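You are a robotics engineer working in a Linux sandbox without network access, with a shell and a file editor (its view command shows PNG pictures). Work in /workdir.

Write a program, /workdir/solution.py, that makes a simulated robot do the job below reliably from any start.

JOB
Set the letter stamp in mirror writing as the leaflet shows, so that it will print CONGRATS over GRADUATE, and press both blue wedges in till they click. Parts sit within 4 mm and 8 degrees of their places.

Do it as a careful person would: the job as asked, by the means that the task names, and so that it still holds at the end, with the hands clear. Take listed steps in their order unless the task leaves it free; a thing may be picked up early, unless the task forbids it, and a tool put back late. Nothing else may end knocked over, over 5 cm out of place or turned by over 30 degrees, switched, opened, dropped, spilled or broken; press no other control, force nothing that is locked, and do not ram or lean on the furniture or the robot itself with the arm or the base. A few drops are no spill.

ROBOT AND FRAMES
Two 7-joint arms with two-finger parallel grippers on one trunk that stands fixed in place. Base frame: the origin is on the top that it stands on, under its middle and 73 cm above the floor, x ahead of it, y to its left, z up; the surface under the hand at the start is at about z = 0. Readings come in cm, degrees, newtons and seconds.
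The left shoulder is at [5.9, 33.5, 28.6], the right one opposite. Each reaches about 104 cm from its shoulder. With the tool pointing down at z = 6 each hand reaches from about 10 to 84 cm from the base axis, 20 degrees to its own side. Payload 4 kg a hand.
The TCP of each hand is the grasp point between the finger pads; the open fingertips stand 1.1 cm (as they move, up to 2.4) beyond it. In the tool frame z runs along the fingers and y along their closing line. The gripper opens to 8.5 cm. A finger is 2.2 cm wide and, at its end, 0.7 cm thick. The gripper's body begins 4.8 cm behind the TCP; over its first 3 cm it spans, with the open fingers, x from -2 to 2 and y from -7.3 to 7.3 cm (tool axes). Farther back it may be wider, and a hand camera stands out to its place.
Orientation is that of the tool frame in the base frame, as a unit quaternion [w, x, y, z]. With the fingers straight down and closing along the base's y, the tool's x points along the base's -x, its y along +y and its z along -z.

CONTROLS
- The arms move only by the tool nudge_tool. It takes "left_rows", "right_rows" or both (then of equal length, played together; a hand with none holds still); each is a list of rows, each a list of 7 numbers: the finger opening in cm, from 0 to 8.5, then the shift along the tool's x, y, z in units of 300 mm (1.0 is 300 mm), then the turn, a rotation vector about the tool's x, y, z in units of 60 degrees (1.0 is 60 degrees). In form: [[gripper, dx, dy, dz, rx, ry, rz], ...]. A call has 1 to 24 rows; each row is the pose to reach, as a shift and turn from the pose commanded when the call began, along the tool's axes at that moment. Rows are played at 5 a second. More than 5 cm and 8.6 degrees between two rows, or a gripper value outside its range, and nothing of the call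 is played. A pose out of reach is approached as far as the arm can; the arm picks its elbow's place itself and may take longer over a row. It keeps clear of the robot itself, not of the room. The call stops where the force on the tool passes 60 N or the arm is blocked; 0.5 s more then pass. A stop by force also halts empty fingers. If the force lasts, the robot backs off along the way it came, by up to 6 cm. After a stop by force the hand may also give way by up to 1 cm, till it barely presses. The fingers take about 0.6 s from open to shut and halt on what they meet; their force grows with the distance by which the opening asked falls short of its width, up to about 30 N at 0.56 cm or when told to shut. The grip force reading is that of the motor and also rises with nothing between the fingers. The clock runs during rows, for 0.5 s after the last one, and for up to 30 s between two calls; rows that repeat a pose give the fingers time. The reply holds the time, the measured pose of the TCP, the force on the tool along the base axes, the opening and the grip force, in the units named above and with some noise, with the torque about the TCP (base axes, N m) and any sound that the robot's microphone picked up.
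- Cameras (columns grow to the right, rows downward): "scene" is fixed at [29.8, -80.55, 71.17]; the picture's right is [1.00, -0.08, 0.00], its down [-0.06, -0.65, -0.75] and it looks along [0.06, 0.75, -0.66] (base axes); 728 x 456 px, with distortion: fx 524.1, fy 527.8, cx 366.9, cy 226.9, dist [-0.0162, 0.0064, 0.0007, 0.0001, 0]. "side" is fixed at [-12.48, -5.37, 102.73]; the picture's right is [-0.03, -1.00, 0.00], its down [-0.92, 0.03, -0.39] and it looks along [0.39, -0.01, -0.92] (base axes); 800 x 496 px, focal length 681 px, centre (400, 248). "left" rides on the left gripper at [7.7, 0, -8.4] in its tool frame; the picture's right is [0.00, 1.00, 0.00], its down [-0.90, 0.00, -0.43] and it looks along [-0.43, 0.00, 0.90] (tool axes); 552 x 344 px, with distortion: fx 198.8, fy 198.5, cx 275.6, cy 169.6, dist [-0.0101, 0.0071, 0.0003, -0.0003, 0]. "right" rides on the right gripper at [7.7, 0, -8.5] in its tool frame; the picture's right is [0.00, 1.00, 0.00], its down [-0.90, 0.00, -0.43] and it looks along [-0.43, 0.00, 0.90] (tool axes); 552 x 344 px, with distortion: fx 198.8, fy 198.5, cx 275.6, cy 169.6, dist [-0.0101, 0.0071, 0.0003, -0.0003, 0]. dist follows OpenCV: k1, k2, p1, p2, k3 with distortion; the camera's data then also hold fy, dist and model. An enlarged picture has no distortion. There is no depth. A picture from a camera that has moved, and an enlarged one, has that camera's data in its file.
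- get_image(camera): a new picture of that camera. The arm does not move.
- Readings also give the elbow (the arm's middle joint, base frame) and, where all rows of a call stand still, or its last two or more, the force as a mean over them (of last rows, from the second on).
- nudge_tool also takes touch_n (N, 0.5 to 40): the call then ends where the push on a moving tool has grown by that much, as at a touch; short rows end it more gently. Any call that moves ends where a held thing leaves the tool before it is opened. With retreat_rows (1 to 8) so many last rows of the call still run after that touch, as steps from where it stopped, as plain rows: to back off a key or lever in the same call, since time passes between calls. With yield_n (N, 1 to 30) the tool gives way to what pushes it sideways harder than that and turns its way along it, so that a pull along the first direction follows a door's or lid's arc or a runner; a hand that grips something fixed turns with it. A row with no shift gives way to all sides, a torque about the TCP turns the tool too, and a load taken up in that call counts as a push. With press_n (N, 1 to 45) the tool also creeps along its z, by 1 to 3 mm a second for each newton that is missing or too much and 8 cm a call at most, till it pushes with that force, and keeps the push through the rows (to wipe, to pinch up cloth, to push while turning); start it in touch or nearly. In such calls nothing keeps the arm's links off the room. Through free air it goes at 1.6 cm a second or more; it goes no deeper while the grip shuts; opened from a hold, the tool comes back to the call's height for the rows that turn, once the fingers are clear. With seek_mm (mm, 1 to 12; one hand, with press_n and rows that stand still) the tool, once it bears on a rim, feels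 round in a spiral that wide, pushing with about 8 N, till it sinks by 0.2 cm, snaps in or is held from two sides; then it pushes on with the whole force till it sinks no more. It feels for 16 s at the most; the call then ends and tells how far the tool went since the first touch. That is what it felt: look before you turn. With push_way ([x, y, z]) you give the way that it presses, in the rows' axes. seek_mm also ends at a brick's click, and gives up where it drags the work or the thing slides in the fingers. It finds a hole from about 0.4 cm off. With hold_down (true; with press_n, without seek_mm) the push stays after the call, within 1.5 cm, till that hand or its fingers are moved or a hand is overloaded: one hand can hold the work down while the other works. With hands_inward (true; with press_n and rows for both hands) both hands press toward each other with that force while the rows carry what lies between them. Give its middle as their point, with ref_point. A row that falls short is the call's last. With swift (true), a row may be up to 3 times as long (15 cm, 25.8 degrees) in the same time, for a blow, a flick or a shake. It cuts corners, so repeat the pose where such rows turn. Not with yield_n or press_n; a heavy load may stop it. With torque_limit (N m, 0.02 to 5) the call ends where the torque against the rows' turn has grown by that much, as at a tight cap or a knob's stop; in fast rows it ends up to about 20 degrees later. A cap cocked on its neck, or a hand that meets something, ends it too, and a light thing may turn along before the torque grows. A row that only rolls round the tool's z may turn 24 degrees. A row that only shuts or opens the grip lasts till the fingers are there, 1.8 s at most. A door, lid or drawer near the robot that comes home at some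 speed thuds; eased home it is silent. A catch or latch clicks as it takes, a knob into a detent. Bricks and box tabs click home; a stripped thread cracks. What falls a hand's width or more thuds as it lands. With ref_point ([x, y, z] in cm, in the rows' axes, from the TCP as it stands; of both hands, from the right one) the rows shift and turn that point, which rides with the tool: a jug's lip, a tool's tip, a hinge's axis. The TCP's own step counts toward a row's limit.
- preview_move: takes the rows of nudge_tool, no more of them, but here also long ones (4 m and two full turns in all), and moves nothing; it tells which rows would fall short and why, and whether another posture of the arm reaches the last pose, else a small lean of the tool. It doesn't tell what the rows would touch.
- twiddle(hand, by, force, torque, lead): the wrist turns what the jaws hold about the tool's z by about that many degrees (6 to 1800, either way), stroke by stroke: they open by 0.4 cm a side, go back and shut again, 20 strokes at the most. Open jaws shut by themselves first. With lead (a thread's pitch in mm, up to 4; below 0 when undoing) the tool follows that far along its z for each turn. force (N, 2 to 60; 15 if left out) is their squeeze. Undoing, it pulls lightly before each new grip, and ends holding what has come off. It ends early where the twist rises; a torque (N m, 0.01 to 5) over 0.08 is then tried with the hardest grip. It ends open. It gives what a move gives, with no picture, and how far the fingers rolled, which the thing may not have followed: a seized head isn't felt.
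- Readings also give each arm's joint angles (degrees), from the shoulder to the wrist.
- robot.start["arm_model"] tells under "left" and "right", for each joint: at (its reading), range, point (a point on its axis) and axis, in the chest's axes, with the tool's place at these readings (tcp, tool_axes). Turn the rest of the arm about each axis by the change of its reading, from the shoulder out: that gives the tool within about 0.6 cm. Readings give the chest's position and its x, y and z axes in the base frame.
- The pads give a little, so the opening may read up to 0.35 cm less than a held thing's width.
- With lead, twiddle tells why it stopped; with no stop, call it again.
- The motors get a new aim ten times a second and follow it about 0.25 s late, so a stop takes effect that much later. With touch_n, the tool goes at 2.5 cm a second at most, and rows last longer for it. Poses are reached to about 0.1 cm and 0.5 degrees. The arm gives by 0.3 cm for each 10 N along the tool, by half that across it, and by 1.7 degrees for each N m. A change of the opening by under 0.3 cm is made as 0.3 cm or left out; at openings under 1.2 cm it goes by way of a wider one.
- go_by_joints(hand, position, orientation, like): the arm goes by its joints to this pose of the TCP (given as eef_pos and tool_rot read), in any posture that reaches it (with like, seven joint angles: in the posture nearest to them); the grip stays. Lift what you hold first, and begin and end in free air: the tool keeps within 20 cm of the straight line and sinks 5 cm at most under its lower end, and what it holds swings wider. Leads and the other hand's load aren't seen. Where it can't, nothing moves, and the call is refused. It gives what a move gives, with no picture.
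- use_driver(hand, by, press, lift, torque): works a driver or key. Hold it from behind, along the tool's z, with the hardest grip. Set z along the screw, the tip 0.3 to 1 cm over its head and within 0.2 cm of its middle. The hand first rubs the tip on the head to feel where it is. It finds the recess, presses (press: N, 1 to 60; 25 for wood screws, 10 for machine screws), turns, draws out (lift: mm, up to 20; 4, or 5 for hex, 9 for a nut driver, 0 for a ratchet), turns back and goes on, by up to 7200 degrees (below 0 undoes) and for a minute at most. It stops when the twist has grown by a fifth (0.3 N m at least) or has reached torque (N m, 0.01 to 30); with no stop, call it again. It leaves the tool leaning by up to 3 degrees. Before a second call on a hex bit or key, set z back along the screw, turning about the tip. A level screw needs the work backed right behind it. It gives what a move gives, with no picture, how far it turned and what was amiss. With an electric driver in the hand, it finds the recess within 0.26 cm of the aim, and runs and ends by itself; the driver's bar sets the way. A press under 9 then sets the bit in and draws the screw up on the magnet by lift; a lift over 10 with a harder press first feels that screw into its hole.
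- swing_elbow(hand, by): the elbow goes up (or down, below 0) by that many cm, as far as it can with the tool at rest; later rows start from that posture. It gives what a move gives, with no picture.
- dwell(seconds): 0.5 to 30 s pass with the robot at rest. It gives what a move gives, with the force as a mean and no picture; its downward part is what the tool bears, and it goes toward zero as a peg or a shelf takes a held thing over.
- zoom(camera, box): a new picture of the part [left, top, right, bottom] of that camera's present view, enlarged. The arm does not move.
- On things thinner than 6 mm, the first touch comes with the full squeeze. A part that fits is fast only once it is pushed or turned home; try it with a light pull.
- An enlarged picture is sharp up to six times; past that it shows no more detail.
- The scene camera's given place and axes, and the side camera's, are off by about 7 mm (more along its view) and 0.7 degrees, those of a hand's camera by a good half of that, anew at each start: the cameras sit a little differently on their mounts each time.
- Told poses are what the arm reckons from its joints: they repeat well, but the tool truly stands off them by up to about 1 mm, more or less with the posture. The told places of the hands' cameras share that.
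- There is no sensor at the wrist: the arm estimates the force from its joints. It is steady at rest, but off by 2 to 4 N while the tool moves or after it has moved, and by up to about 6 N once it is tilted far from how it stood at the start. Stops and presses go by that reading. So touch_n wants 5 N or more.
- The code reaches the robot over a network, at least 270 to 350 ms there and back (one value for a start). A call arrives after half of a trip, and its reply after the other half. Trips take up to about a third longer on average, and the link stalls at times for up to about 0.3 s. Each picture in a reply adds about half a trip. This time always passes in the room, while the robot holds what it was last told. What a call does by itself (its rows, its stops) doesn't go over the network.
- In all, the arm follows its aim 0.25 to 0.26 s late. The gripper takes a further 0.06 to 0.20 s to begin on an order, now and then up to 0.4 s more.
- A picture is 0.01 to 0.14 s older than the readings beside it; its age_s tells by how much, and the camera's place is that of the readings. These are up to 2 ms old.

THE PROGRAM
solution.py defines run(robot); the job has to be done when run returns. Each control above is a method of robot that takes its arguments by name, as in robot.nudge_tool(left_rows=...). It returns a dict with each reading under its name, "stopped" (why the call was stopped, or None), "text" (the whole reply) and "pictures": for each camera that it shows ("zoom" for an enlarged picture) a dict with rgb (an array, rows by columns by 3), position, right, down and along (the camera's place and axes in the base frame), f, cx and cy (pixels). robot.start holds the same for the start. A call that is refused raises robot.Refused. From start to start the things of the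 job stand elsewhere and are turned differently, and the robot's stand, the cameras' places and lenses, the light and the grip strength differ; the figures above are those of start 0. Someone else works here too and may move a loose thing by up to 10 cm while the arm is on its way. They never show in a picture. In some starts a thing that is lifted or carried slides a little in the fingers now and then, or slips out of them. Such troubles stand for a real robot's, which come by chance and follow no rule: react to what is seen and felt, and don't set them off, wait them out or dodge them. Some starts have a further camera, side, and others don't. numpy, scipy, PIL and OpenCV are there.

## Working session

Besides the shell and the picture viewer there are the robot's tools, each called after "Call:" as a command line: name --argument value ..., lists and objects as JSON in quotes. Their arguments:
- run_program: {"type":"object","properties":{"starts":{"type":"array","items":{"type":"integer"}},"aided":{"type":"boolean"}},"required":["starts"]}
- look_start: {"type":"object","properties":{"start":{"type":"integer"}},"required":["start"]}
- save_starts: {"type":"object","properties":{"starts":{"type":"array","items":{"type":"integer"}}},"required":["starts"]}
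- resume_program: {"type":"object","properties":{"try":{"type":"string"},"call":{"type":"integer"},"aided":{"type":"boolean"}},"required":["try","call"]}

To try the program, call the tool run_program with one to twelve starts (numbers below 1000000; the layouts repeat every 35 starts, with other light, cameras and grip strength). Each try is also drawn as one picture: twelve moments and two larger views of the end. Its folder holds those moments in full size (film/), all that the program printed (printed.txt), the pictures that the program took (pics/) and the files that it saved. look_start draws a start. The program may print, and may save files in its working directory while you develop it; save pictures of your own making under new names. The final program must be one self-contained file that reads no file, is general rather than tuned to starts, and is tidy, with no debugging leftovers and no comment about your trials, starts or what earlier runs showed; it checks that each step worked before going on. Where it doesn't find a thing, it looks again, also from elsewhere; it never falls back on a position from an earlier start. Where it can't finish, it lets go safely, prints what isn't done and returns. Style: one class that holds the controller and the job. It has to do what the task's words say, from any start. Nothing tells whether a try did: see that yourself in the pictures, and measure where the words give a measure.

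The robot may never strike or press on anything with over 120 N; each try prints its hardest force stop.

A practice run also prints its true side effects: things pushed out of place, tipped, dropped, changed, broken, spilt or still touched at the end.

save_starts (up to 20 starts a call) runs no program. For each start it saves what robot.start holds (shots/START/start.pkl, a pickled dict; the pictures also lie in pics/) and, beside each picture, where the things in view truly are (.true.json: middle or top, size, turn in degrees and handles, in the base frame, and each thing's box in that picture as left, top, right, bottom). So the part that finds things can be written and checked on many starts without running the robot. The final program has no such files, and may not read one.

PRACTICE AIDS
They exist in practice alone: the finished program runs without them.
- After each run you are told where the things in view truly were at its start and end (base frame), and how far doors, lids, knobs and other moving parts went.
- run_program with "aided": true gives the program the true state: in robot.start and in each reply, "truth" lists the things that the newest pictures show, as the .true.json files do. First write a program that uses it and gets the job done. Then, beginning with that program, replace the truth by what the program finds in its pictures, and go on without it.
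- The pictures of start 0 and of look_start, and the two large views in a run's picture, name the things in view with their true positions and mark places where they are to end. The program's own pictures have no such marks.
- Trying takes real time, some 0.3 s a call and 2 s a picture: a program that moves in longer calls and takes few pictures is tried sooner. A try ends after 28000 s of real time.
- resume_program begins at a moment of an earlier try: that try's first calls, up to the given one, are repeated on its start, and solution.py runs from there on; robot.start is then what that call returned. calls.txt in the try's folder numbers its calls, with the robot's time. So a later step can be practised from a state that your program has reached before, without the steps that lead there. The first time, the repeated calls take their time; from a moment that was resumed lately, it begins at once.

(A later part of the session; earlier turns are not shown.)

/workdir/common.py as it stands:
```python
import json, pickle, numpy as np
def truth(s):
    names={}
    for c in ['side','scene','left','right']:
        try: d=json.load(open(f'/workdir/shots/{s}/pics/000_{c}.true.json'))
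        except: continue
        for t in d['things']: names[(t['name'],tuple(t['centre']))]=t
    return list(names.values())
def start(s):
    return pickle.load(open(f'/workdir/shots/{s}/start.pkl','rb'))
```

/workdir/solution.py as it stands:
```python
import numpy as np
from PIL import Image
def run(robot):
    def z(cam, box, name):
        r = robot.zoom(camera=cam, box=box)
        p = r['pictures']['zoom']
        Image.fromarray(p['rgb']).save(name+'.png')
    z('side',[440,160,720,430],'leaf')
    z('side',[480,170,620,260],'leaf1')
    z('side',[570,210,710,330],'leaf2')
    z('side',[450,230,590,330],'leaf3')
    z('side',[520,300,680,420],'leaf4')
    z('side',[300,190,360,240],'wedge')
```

View /workdir/v/sideb0.png

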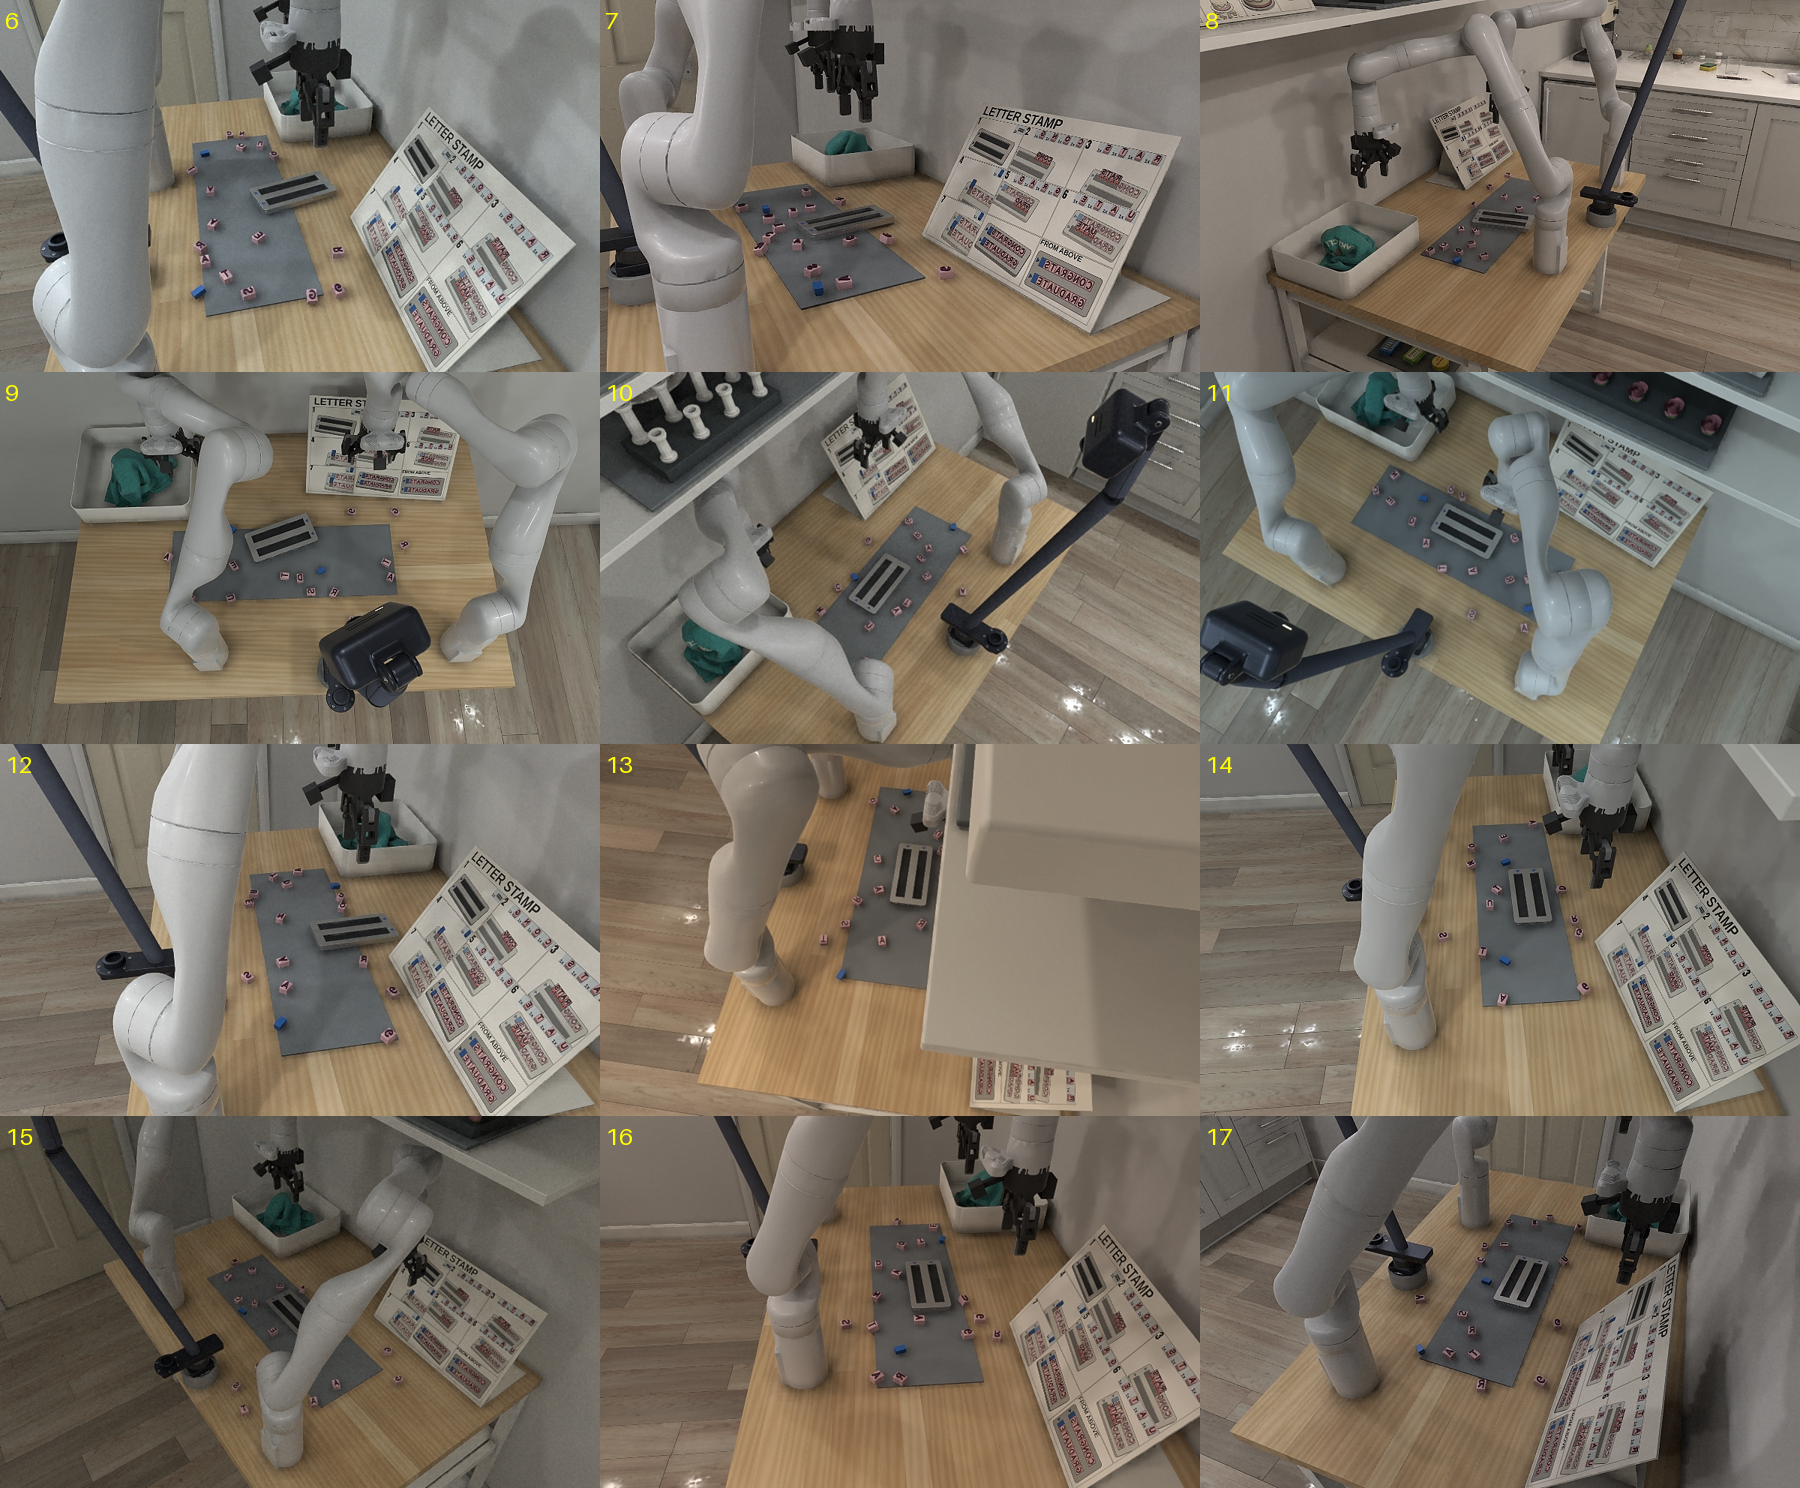

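View /workdir/v/sideb12.png

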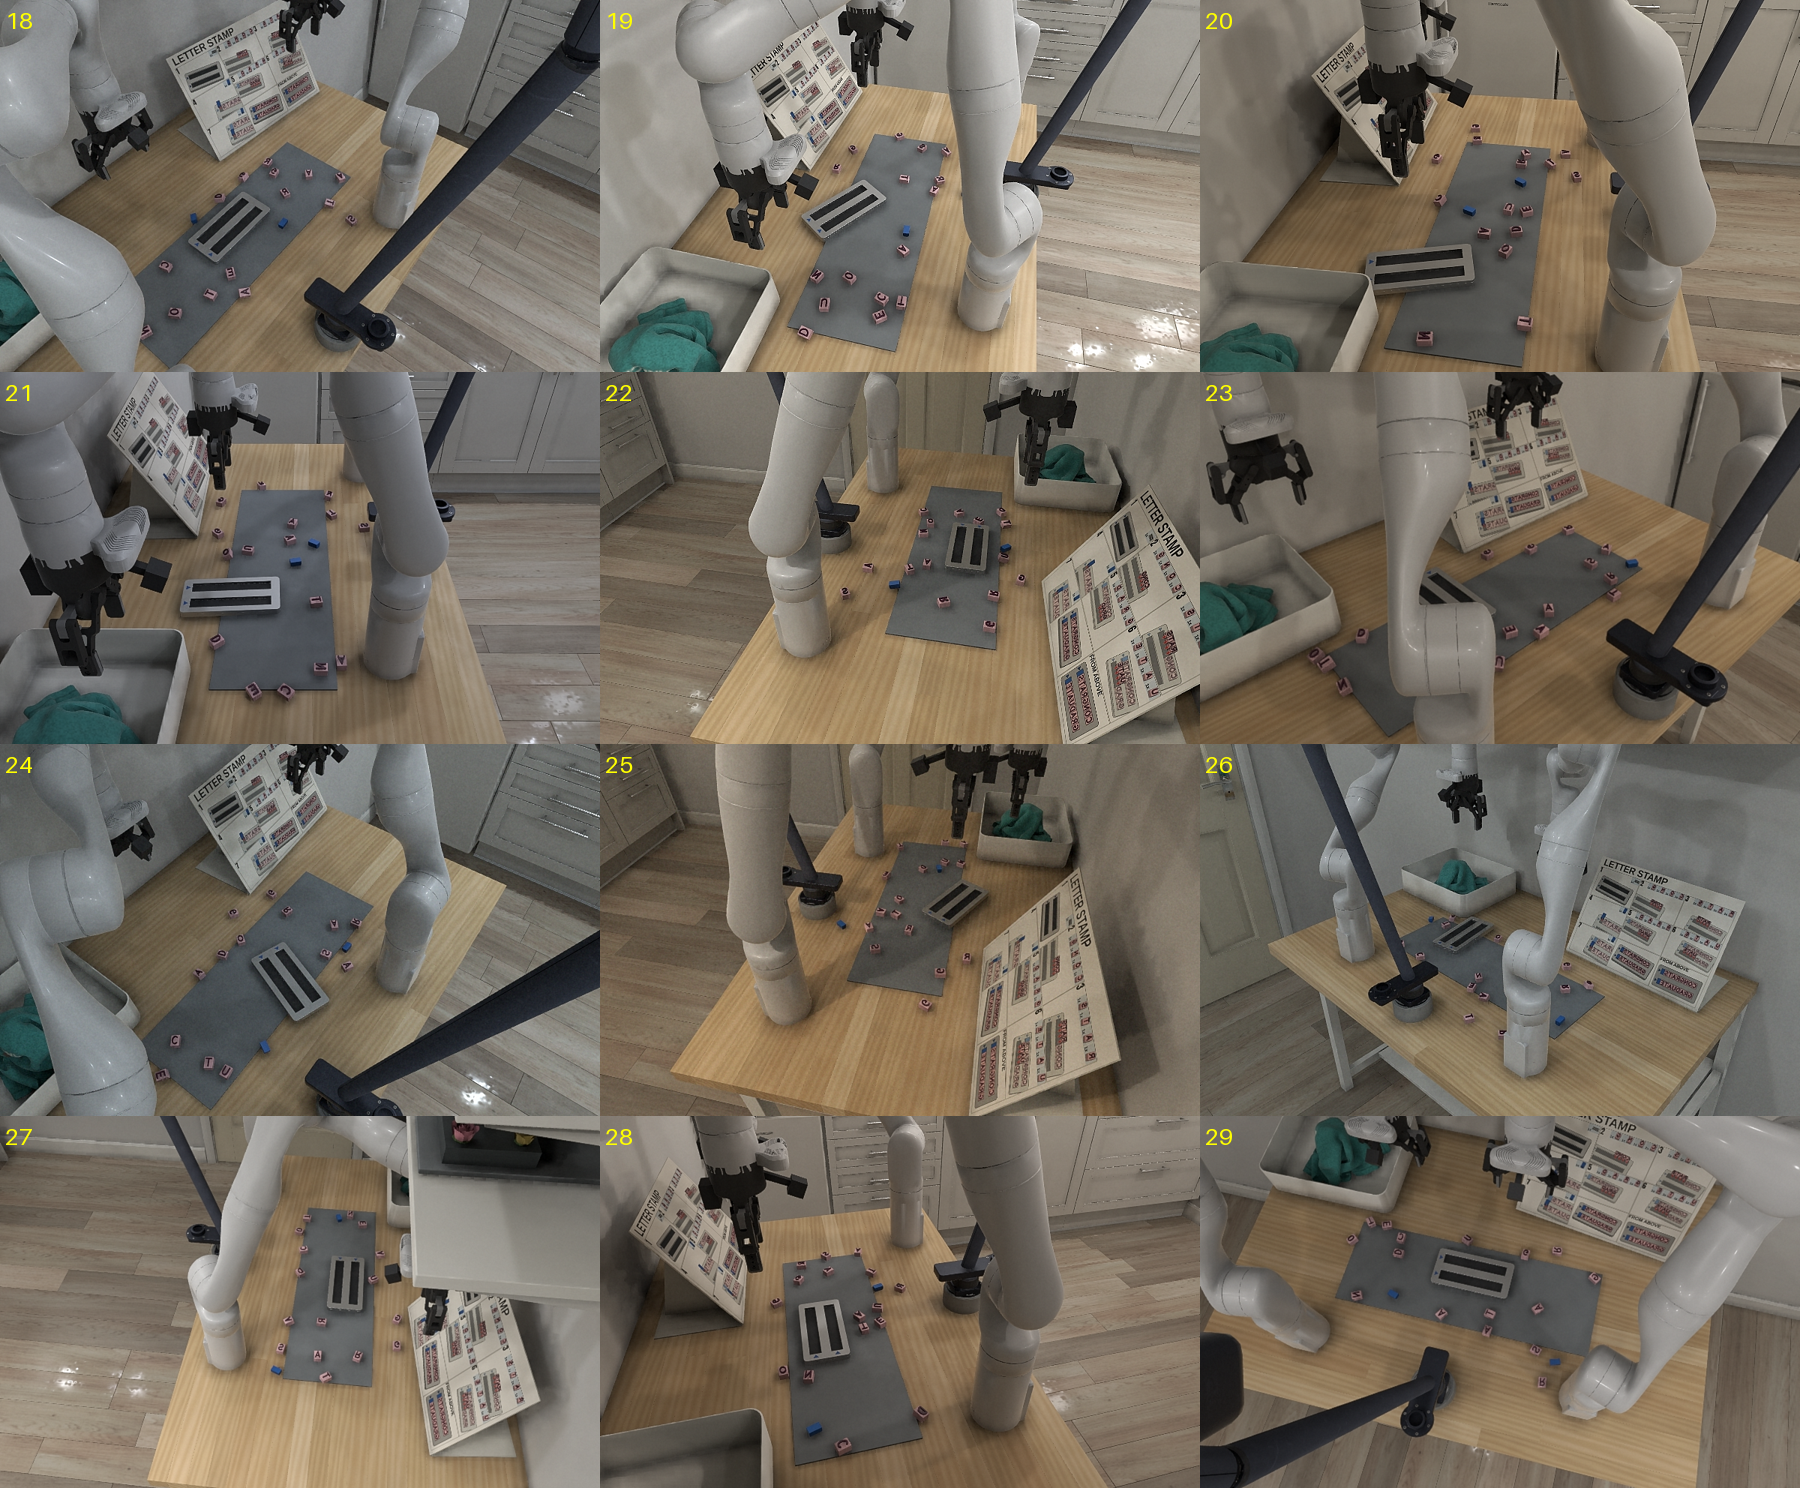

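```bash
cd /workdir && cat > explore_base.py <<'EOF'
import numpy as np, time, pickle
from PIL import Image
from scipy.spatial.transform import Rotation as Rot
def quatR(q): return Rot.from_quat([q[1],q[2],q[3],q[0]]).as_matrix()
def downR(yaw, pitch=0):
    R=Rot.from_euler('z',yaw,degrees=True).as_matrix()@np.diag([-1.,1,-1])
    return R@Rot.from_euler('y',pitch,degrees=True).as_matrix()
class X:
    def __init__(s, robot):
        s.r=robot; s.last=dict(robot.start); s.g={'left':8.5,'right':8.5}; s.n=0; s.log=[]
    def pose(s,h): return np.array(s.last[h+'_eef_pos']), quatR(s.last[h+'_tool_rot'])
    def rows(s,h,p,R,step=4.0,ang=8.0,g=None):
        p0,R0=s.pose(h)
        d=R0.T@(np.array(p,float)-p0); w=Rot.from_matrix(R0.T@R).as_rotvec(degrees=True)
        n=max(1,int(np.ceil(max(np.linalg.norm(d)/step,np.linalg.norm(w)/ang))))
        return [[s.g[h] if g is None else g,*(d*k/n/30),*(w*k/n/60)] for k in range(1,n+1)]
    def move(s,h,p,R,g=None,step=4.0,ang=8.0,hold=0,**kw):
        if g is not None: s.g[h]=g
        while True:
            rows=s.rows(h,p,R,step,ang)
            rows=rows+[rows[-1]]*hold
            t=time.time()
            r=s.r.nudge_tool(**{h+'_rows':[[float(x) for x in q] for q in rows[:24]]},**kw)
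            s.last.update(r)
            pp,RR=s.pose(h)
            print('move',h,len(rows),'err',np.round(pp-p,2),np.round(Rot.from_matrix(RR@R.T).as_rotvec(degrees=True),2),'stopped',r['stopped'],'pics',list(r.get('pictures',{})),'%.1fs'%(time.time()-t),'F',r[h+'_wrist_force'],'w',r[h+'_grip_width'],r[h+'_grip_force'],r[h+'_joint angles'])
            if len(rows)<=24 or r['stopped']: return r
    def keep(s,p,name):
        p=dict(p); p['tool']={h:s.pose(h) for h in ('left','right')}; p['width']={h:s.last[h+'_grip_width'] for h in ('left','right')}
        Image.fromarray(p['rgb']).save(name+'.png'); q=dict(p); del q['rgb']; pickle.dump(q,open(name+'.pkl','wb')); return p
    def shot(s,cam,name):
        t=time.time(); r=s.r.get_image(camera=cam); print('shot %.1f'%(time.time()-t)); return s.keep(r['pictures'][cam],name)
    def zoom(s,cam,box,name):
        t=time.time(); r=s.r.zoom(camera=cam,box=[int(b) for b in box]); print('zoom %.1f'%(time.time()-t)); return s.keep(r['pictures']['zoom'],name)
    def zoom_at(s,h,P,k,name):
        p,R=s.pose(h); q=R.T@(np.array(P)-p)-[7.7,0,-8.45]
        z=q@[-0.43,0,0.903]; u=275.6+198.8*q[1]/z; v=169.6+198.5*(q@[-0.903,0,-0.43])/z
        w,hh=552/k,344/k
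        l=np.clip(u-w/2,0,552-w); t=np.clip(v-hh/2,0,344-hh)
        return s.zoom(h,[l,t,l+w,t+hh],name)
EOF
cat explore_base.py > solution.py; cat >> solution.py <<'EOF'
def run(robot):
    x=X(robot)
    r=x.move('left',[34,22,12],downR(0))
    print(r['text']); print(r.keys())
    x.shot('left','a0')
    W=[29.9,23.5,1.2]
    x.zoom_at('left',W,4,'a1')
    x.move('left',[30,23.5,6],downR(0))
    x.shot('left','a2')
    x.zoom_at('left',W,4,'a3')
    x.move('left',[30,23.5,6],downR(70))
    x.zoom_at('left',W,4,'a4')
    x.move('left',[34,21,4],downR(70))
    x.zoom_at('left',W,4,'a5')
    x.move('left',[34,21,6],downR(160))
    x.move('left',[24,24,4],downR(160))
    x.zoom_at('left',W,4,'a6')
    x.move('left',[34.7,3.5,8],downR(0))
    x.shot('left','a7')
    x.zoom_at('left',[34.7,11,1.9],3,'a8')
    x.move('left',[34.7,3.5,8],downR(0),g=2.4,hold=4)
    x.shot('left','a9')
    x.zoom_at('left',[34.7,3.5,8],4,'a10')
    x.zoom('scene',[310,130,430,230],'a11')
    x.zoom('side',[270,160,410,260],'a12')
    print(robot.preview_move(right_rows=[[8.5,1.0,-0.5,1.0,0,0,0]])['text'])
    print(robot.preview_move(right_rows=[[8.5,0.0,0,0.5,0,0,0],[8.5,0.0,0,0.5,0,0,-2.0]]))
EOF
```

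```text
(no output)
```

Call:
run_program --starts '[0]'

```text
start 0: the program ran to its end; ended at 27 s after 23 calls; force stops 0; side effects: none; picture: runs/005_start0/film.png
truly, at the start (base frame, cm): stamp holder middle [34.7, 3.5, 1.2], turned -90.0 degrees; letter c tile middle [43.2, 20.7, 1.1], turned 89.0 degrees; letter o tile middle [43.1, 5.1, 1.2], turned -153.0 degrees; letter n tile middle [21.6, 12.2, 1.3], turned 92.0 degrees; letter g tile middle [38.2, -11.5, 1.3], turned -88.0 degrees; letter r tile middle [43.0, -27.8, 1.2], turned -69.0 degrees; letter a tile middle [26.9, -9.9, 1.3], turned -73.0 degrees; letter t tile middle [24.1, -22.9, 1.3], turned 24.0 degrees; letter s tile middle [21.8, -14.2, 1.3], turned -130.0 degrees; letter g tile middle [46.3, -19.2, 0.9], turned 31.0 degrees; letter r tile middle [25.8, -28.2, 1.3], turned 151.0 degrees; letter a tile middle [23.2, -3.1, 1.3], turned 160.0 degrees; letter d tile middle [26.3, 9.8, 1.3], turned 146.0 degrees; letter u tile middle [19.9, 15.8, 1.1], turned -83.0 degrees; letter a tile middle [23.4, 2.4, 1.3], turned 45.0 degrees; letter t tile middle [33.3, 30.8, 1.3], turned 47.0 degrees
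truly, at the end (base frame, cm): stamp holder middle [34.7, 3.5, 1.2], turned -90.0 degrees; letter c tile middle [43.2, 20.7, 1.1], turned 89.0 degrees; letter o tile middle [43.1, 5.1, 1.2], turned -153.0 degrees; letter n tile middle [21.6, 12.2, 1.3], turned 92.0 degrees; letter g tile middle [38.2, -11.5, 1.3], turned -88.0 degrees; letter r tile middle [43.0, -27.8, 1.2], turned -69.0 degrees; letter a tile middle [26.9, -9.9, 1.3], turned -73.0 degrees; letter t tile middle [24.1, -22.9, 1.3], turned 24.0 degrees; letter s tile middle [21.8, -14.2, 1.3], turned -130.0 degrees; letter g tile middle [46.3, -19.2, 0.9], turned 31.0 degrees; letter r tile middle [25.8, -28.2, 1.3], turned 151.0 degrees; letter a tile middle [23.2, -3.1, 1.3], turned 160.0 degrees; letter d tile middle [26.3, 9.8, 1.3], turned 146.0 degrees; letter u tile middle [19.9, 15.8, 1.1], turned -83.0 degrees; letter a tile middle [23.4, 2.4, 1.3], turned 45.0 degrees; letter t tile middle [33.3, 30.8, 1.3], turned 47.0 degrees
8, 140.9]
right_elbow: [20.11, -33.89, 68.2]
left joints allow a turn about the tool's z of: [110.0, -360.0]
chest position: [0.0, -0.0, 28.57]
chest axes: [[1.0, 0.0, 0.0], [0.0, 1.0, 0.0], [0.0, 0.0, 1.0]]
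dict_keys(['stopped', 'text', 'clock', 'left_eef_pos', 'left_tool_rot', 'left_wrist_force', 'left_wrist_torque', 'left_grip_width', 'left_grip_force', 'left_joint angles', 'left_elbow', 'right_eef_pos', 'right_tool_rot', 'right_wrist_force', 'right_wrist_torque', 'right_grip_width', 'right_grip_force', 'right_joint angles', 'right_elbow', "left joints allow a turn about the tool's z of", 'chest position', 'chest axes', 'pictures'])
shot 0.7
zoom 0.8
move left 2 err [ 0.02 -0.02  0.02] [-0.11  0.   -0.11] stopped None pics [] 0.9s F [-0.2, -0.6, 0.6] w 8.52 0.1 [-7.1, 29.3, -37.3, 138.8, 46.5, 24.0, 109.7]
shot 0.7
zoom 0.7
move left 9 err [0.06 0.   0.07] [-0.04  0.25  0.37] stopped None pics [] 1.8s F [1.9, -1.1, -0.4] w 8.52 0.1 [6.2, 25.4, -19.2, 139.0, 25.5, 18.9, 61.6]
zoom 0.6
move left 2 err [-0.07 -0.04 -0.09] [ 0.38 -0.15 -0.2 ] stopped None pics [] 0.9s F [0.2, -1.0, -1.6] w 8.52 0.0 [11.5, 31.6, -16.0, 132.2, 27.6, 19.2, 58.8]
zoom 0.5
move left 12 err [0.08 0.   0.03] [-0.13 -0.09  0.08] stopped None pics [] 2.1s F [0.3, -1.2, -1.5] w 8.52 0.1 [26.0, 26.5, 4.1, 131.9, -5.2, 21.5, 2.5]
move left 3 err [ 3.08 -0.87  0.62] [-0.04 -0.23 -0.15] stopped None pics [] 1.3s F [-0.3, -0.9, -1.7] w 8.52 0.1 [24.2, 25.4, -0.7, 145.2, 1.6, 9.3, -6.2]
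zoom 0.5
move left 20 err [ 0.09 -0.03  0.02] [-0.11  0.23  0.23] stopped None pics [] 3.2s F [-0.3, -1.6, -0.8] w 8.52 0.1 [14.5, 42.1, -46.8, 109.8, 41.7, 46.8, 95.5]
shot 0.8
zoom 0.6
move left 5 err [0.02 0.   0.  ] [-0.11  0.23 -0.23] stopped None pics [] 1.2s F [0.4, 0.4, -0.5] w 2.4 0.0 [14.5, 42.1, -47.0, 109.9, 41.8, 46.8, 95.8]
shot 0.5
zoom 0.6
zoom 0.8
zoom 0.9
right hand would fall short: row 1 (row 1: joint 4 at its end (1 is at the shoulder); short by 13.4 cm and 0.0 degrees; no clear posture reaches the last pose from here; it does with the tool turned by [-21.0, 21.0, 0.0] degrees about the base axes)
{'stopped': None, 'text': 'right hand would fall short: row 2 (row 2: joint 6, 7 at its end (1 is at the shoulder); short by 0.2 cm and 28.0 degrees; another posture of the arm reaches the last pose)', 'right hand would fall short': 'row 2 (row 2: joint 6, 7 at its end (1 is at the shoulder); short by 0.2 cm and 28.0 degrees; another posture of the arm reaches the last pose)', 'pictures': {}}
```

```bash
cd /workdir && head -30 runs/005_start0/printed.txt; cat > mont.py <<'EOF'
import sys
from PIL import Image, ImageDraw
def mont(files,out,cols=3,w=552):
    ims=[Image.open(f).convert('RGB') for f in files]
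    ims=[im.resize((w,int(im.height*w/im.width)),Image.LANCZOS) for im in ims]
    h=max(im.height for im in ims)
    W=Image.new('RGB',(w*cols,h*((len(ims)+cols-1)//cols)))
    for i,im in enumerate(ims):
        ImageDraw.Draw(im).text((4,2),files[i].split('/')[-1][:-4],fill='yellow',font_size=14)
        W.paste(im,((i%cols)*w,(i//cols)*h))
    W.save(out)
if __name__=='__main__':
    mont(sys.argv[4:],sys.argv[1],int(sys.argv[2]),int(sys.argv[3]))
EOF
python3 mont.py v/m.png 3 552 runs/005_start0/a{0,1,2,3,4,5,6,7,8,9,10,11}.png
```

```text
move left 6 err [-0.08  0.03 -0.01] [ 0.   -0.11 -0.11] stopped None pics [] 1.3s F [0.5, -1.0, 1.1] w 8.52 0.0 [-18.0, 25.6, -51.2, 127.5, 31.6, 40.2, 124.8]
clock: 2.0
left_eef_pos: [33.92, 22.03, 11.99]
left_tool_rot: [0.001, 0.001, 1.0, 0.0]
left_wrist_force: [0.5, -1.0, 1.1]
left_wrist_torque: [0.34, 0.05, 0.13]
left_grip_width: 8.52
left_grip_force: 0.0
left_joint angles: [-18.0, 25.6, -51.2, 127.5, 31.6, 40.2, 124.8]
left_elbow: [22.62, 39.21, 66.7]
right_eef_pos: [43.88, -13.78, 33.01]
right_tool_rot: [0.001, 0.001, 1.0, 0.001]
right_wrist_force: [0.1, 0.0, 0.0]
right_wrist_torque: [0.0, 0.02, 0.0]
right_grip_width: 8.52
right_grip_force: 0.1
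right_joint angles: [-1.1, 20.1, -40.0, 82.6, 12.9, 81.8, 140.9]
right_elbow: [20.11, -33.89, 68.2]
left joints allow a turn about the tool's z of: [110.0, -360.0]
chest position: [0.0, -0.0, 28.57]
chest axes: [[1.0, 0.0, 0.0], [0.0, 1.0, 0.0], [0.0, 0.0, 1.0]]
dict_keys(['stopped', 'text', 'clock', 'left_eef_pos', 'left_tool_rot', 'left_wrist_force', 'left_wrist_torque', 'left_grip_width', 'left_grip_force', 'left_joint angles', 'left_elbow', 'right_eef_pos', 'right_tool_rot', 'right_wrist_force', 'right_wrist_torque', 'right_grip_width', 'right_grip_force', 'right_joint angles', 'right_elbow', "left joints allow a turn about the tool's z of", 'chest position', 'chest axes', 'pictures'])
shot 0.7
zoom 0.8
move left 2 err [ 0.02 -0.02  0.02] [-0.11  0.   -0.11] stopped None pics [] 0.9s F [-0.2, -0.6, 0.6] w 8.52 0.1 [-7.1, 29.3, -37.3, 138.8, 46.5, 24.0, 109.7]
shot 0.7
zoom 0.7
move left 9 err [0.06 0.   0.07] [-0.04  0.25  0.37] stopped None pics [] 1.8s F [1.9, -1.1, -0.4] w 8.52 0.1 [6.2, 25.4, -19.2, 139.0, 25.5, 18.9, 61.6]
zoom 0.6
move left 2 err [-0.07 -0.04 -0.09] [ 0.38 -0.15 -0.2 ] stopped None pics [] 0.9s F [0.2, -1.0, -1.6] w 8.52 0.0 [11.5, 31.6, -16.0, 132.2, 27.6, 19.2, 58.8]
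```

View /workdir/v/m.png

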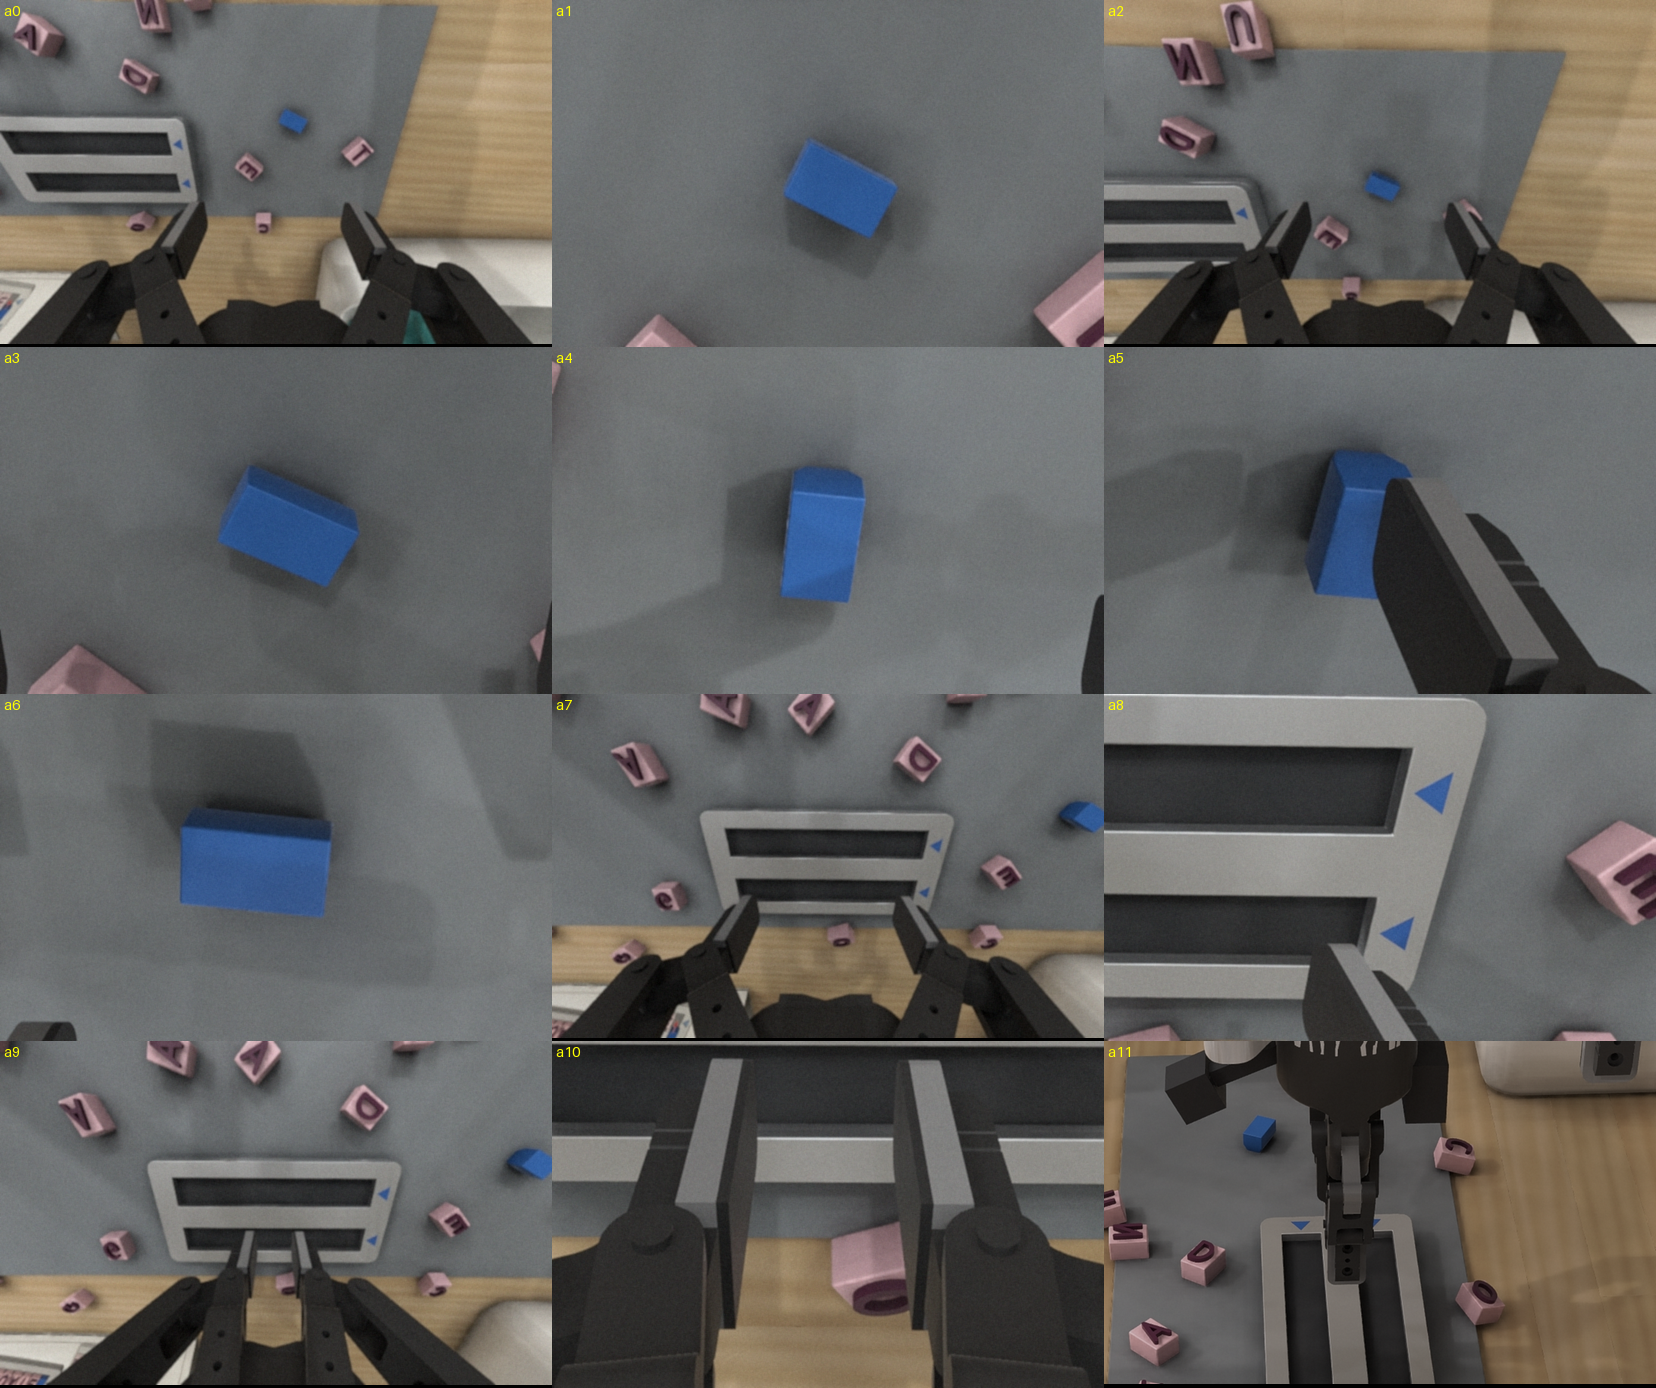

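```bash
cd /workdir && cat >> common.py <<'EOF'
import cv2
def proj(p,P):
    d=np.asarray(P,float)-p['position']; z=d@p['along']; x=d@p['right']/z; y=d@p['down']/z
    if 'dist' in p:
        k1,k2,p1,p2,k3=p['dist']; r2=x*x+y*y; k=1+k1*r2+k2*r2*r2+k3*r2**3
        x,y=x*k+2*p1*x*y+p2*(r2+2*x*x), y*k+p1*(r2+2*y*y)+2*p2*x*y
    u=p['f']*x+p['cx']; v=p.get('fy',p['f'])*y+p['cy']
    return np.stack([np.where(z>0,u,-1e4),np.where(z>0,v,-1e4)],-1)
def ortho(p,z=0,x0=75,x1=-10,y0=70,y1=-70,res=0.25):
    X,Y=np.meshgrid(np.arange(x0,x1,-res),np.arange(y0,y1,-res),indexing='ij')
    uv=proj(p,np.stack([X,Y,X*0+z],-1)).astype(np.float32)
    return cv2.remap(p['rgb'],uv[...,0]-.5,uv[...,1]-.5,cv2.INTER_LINEAR)
EOF
python3 -c "
from common import *
from PIL import Image
out=[]
for s in [0,1,4,5,6,8,12,16,20,21,24,29]:
    st=start(s); P=st['pictures']
    a=ortho(P['left']); b=ortho(P['right'])
    ym=(st['left_eef_pos'][1]+st['right_eef_pos'][1])/2
    k=int((70-ym)/0.25); im=ortho(P['side']); 
    c=np.concatenate([a[:,:k],b[:,k:]],1); m=c.sum(2)>0; im[m]=c[m]
    for x in range(-10,80,10): cv2.line(im,(0,int((75-x)*4)),(8,int((75-x)*4)),(255,255,0)); cv2.putText(im,str(x),(10,int((75-x)*4)+4),0,0.35,(255,255,0))
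    for y in range(-60,70,10): cv2.line(im,(int((70-y)*4),330),(int((70-y)*4),340),(255,255,0)); cv2.putText(im,str(y),(int((70-y)*4)-8,326),0,0.35,(255,255,0))
    cv2.putText(im,str(s),(520,20),0,0.6,(255,0,0),2)
    out.append(im)
Image.fromarray(np.concatenate([np.concatenate(out[i:i+3],1) for i in range(0,12,3)],0)).save('v/m.png')
"
```

```text
(no output)
```

View /workdir/v/m.png

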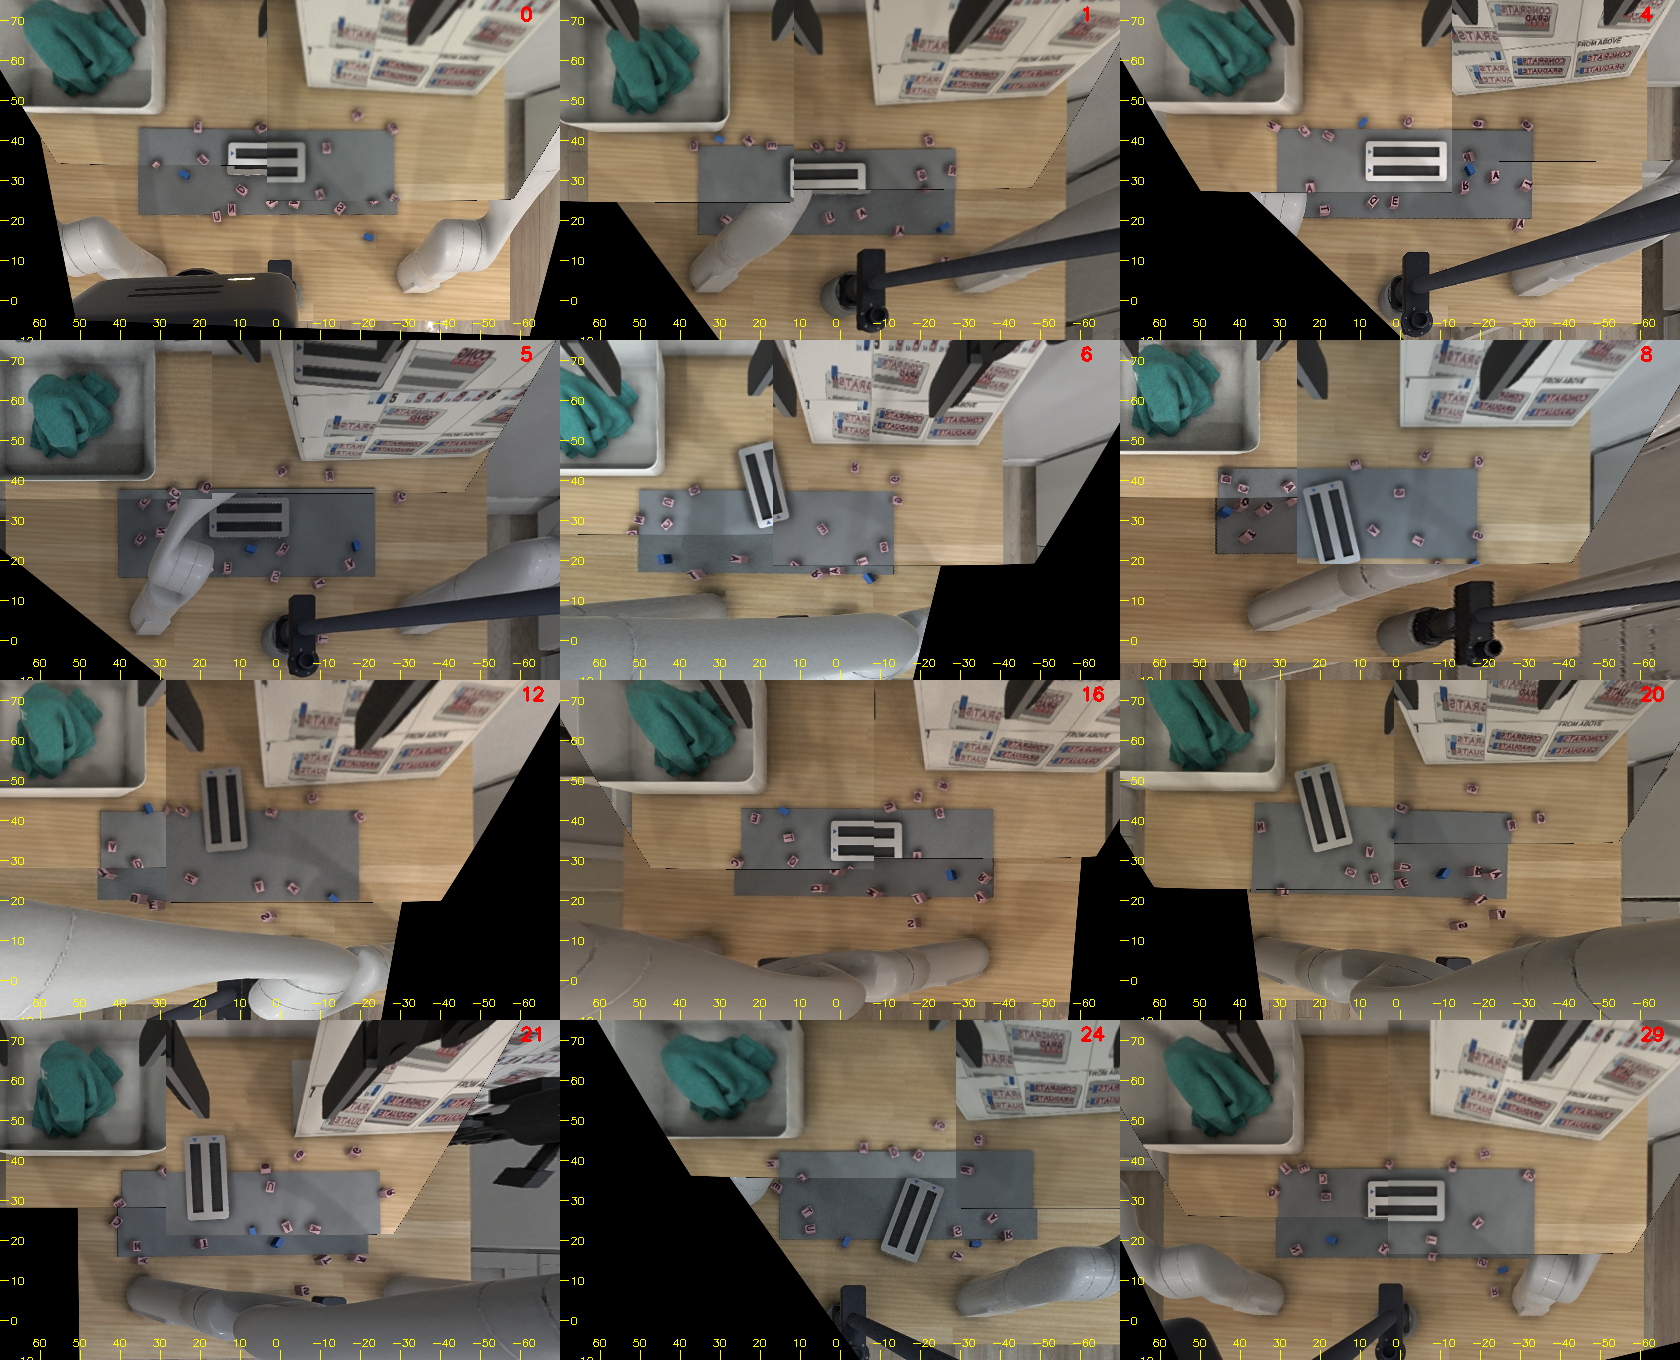

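```bash
cd /workdir && cat explore_base.py > solution.py; cat >> solution.py <<'EOF'
def run(robot):
    x=X(robot)
    x.move('right',[35,-50,33],downR(-20))
    H=[34.7,3.5,1.9]
    i=0
    for yaw,pitch,z,off in [(0,0,12,(6,0)),(0,0,22,(3,6)),(0,0,6,(7,0)),(0,20,12,(2,0)),(0,-20,12,(7,0)),(60,0,12,(6,0)),(120,0,12,(6,0)),(180,0,12,(6,0)),(180,0,20,(2,-5)),(180,20,10,(2,0)),(240,0,12,(6,0)),(270,0,12,(6,0)),(270,0,8,(8,0))]:
        a=np.radians(yaw)
        p=np.array(H)+[off[0]*np.cos(a)-off[1]*np.sin(a),off[0]*np.sin(a)+off[1]*np.cos(a),z]
        x.move('left',p,downR(yaw,pitch),hold=1)
        x.zoom_at('left',H,2.2 if yaw%180==0 else 1.6,'h%d'%i); i+=1
    x.move('left',[35,5,12],downR(180))
    x.move('left',[35,5,12],downR(90))
    x.move('left',[35,5,12],downR(0))
    T={'c':[43.2,20.7],'o':[43.1,5.1],'n':[21.6,12.2],'g':[38.2,-11.5],'a':[26.9,-9.9],'t':[33.3,30.8],'s':[21.8,-14.2],'r':[25.8,-28.2],'d':[26.3,9.8],'u':[19.9,15.8],'e':[35.6,18.9],'w':[30.7,24.0]}
    for k,(px,py) in T.items():
        x.move('left',[px+7.7,py,12 if px>40 else 8],downR(0),hold=1)
        x.zoom_at('left',[px,py,2],6,'t_'+k)
    W=[30.7,24.0,1.2]
    for j,(p,yaw,pitch) in enumerate([([36,11,4.5],0,0),([38,38,4.5],0,0),([38,16,4.5],-20,0),([38,28,4],160,0),([42,19,4],160,0),([30,14,4],70,0)]):
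        x.move('left',[p[0],p[1],8],downR(yaw,pitch))
        x.move('left',p,downR(yaw,pitch),hold=1)
        x.zoom_at('left',W,6,'w%d'%j)
        x.zoom_at('left',[35.6,18.9,1.2],6,'e%d'%j)
    x.move('left',[42,12,14],downR(0))
    for g in [8.5,5,3.2,2.4,0]:
        x.move('left',[42,12,14],downR(0),g=g,hold=5)
        x.zoom_at('left',[42,12,14],2.5 if g>4 else 5,'f%d'%(g*10))
        x.zoom('scene',[365,85,435,150],'fs%d'%(g*10))
    x.zoom('scene',[350,20,480,150],'hand')
    print(robot.start['arm_model'])
EOF
```

```text
(no output)
```

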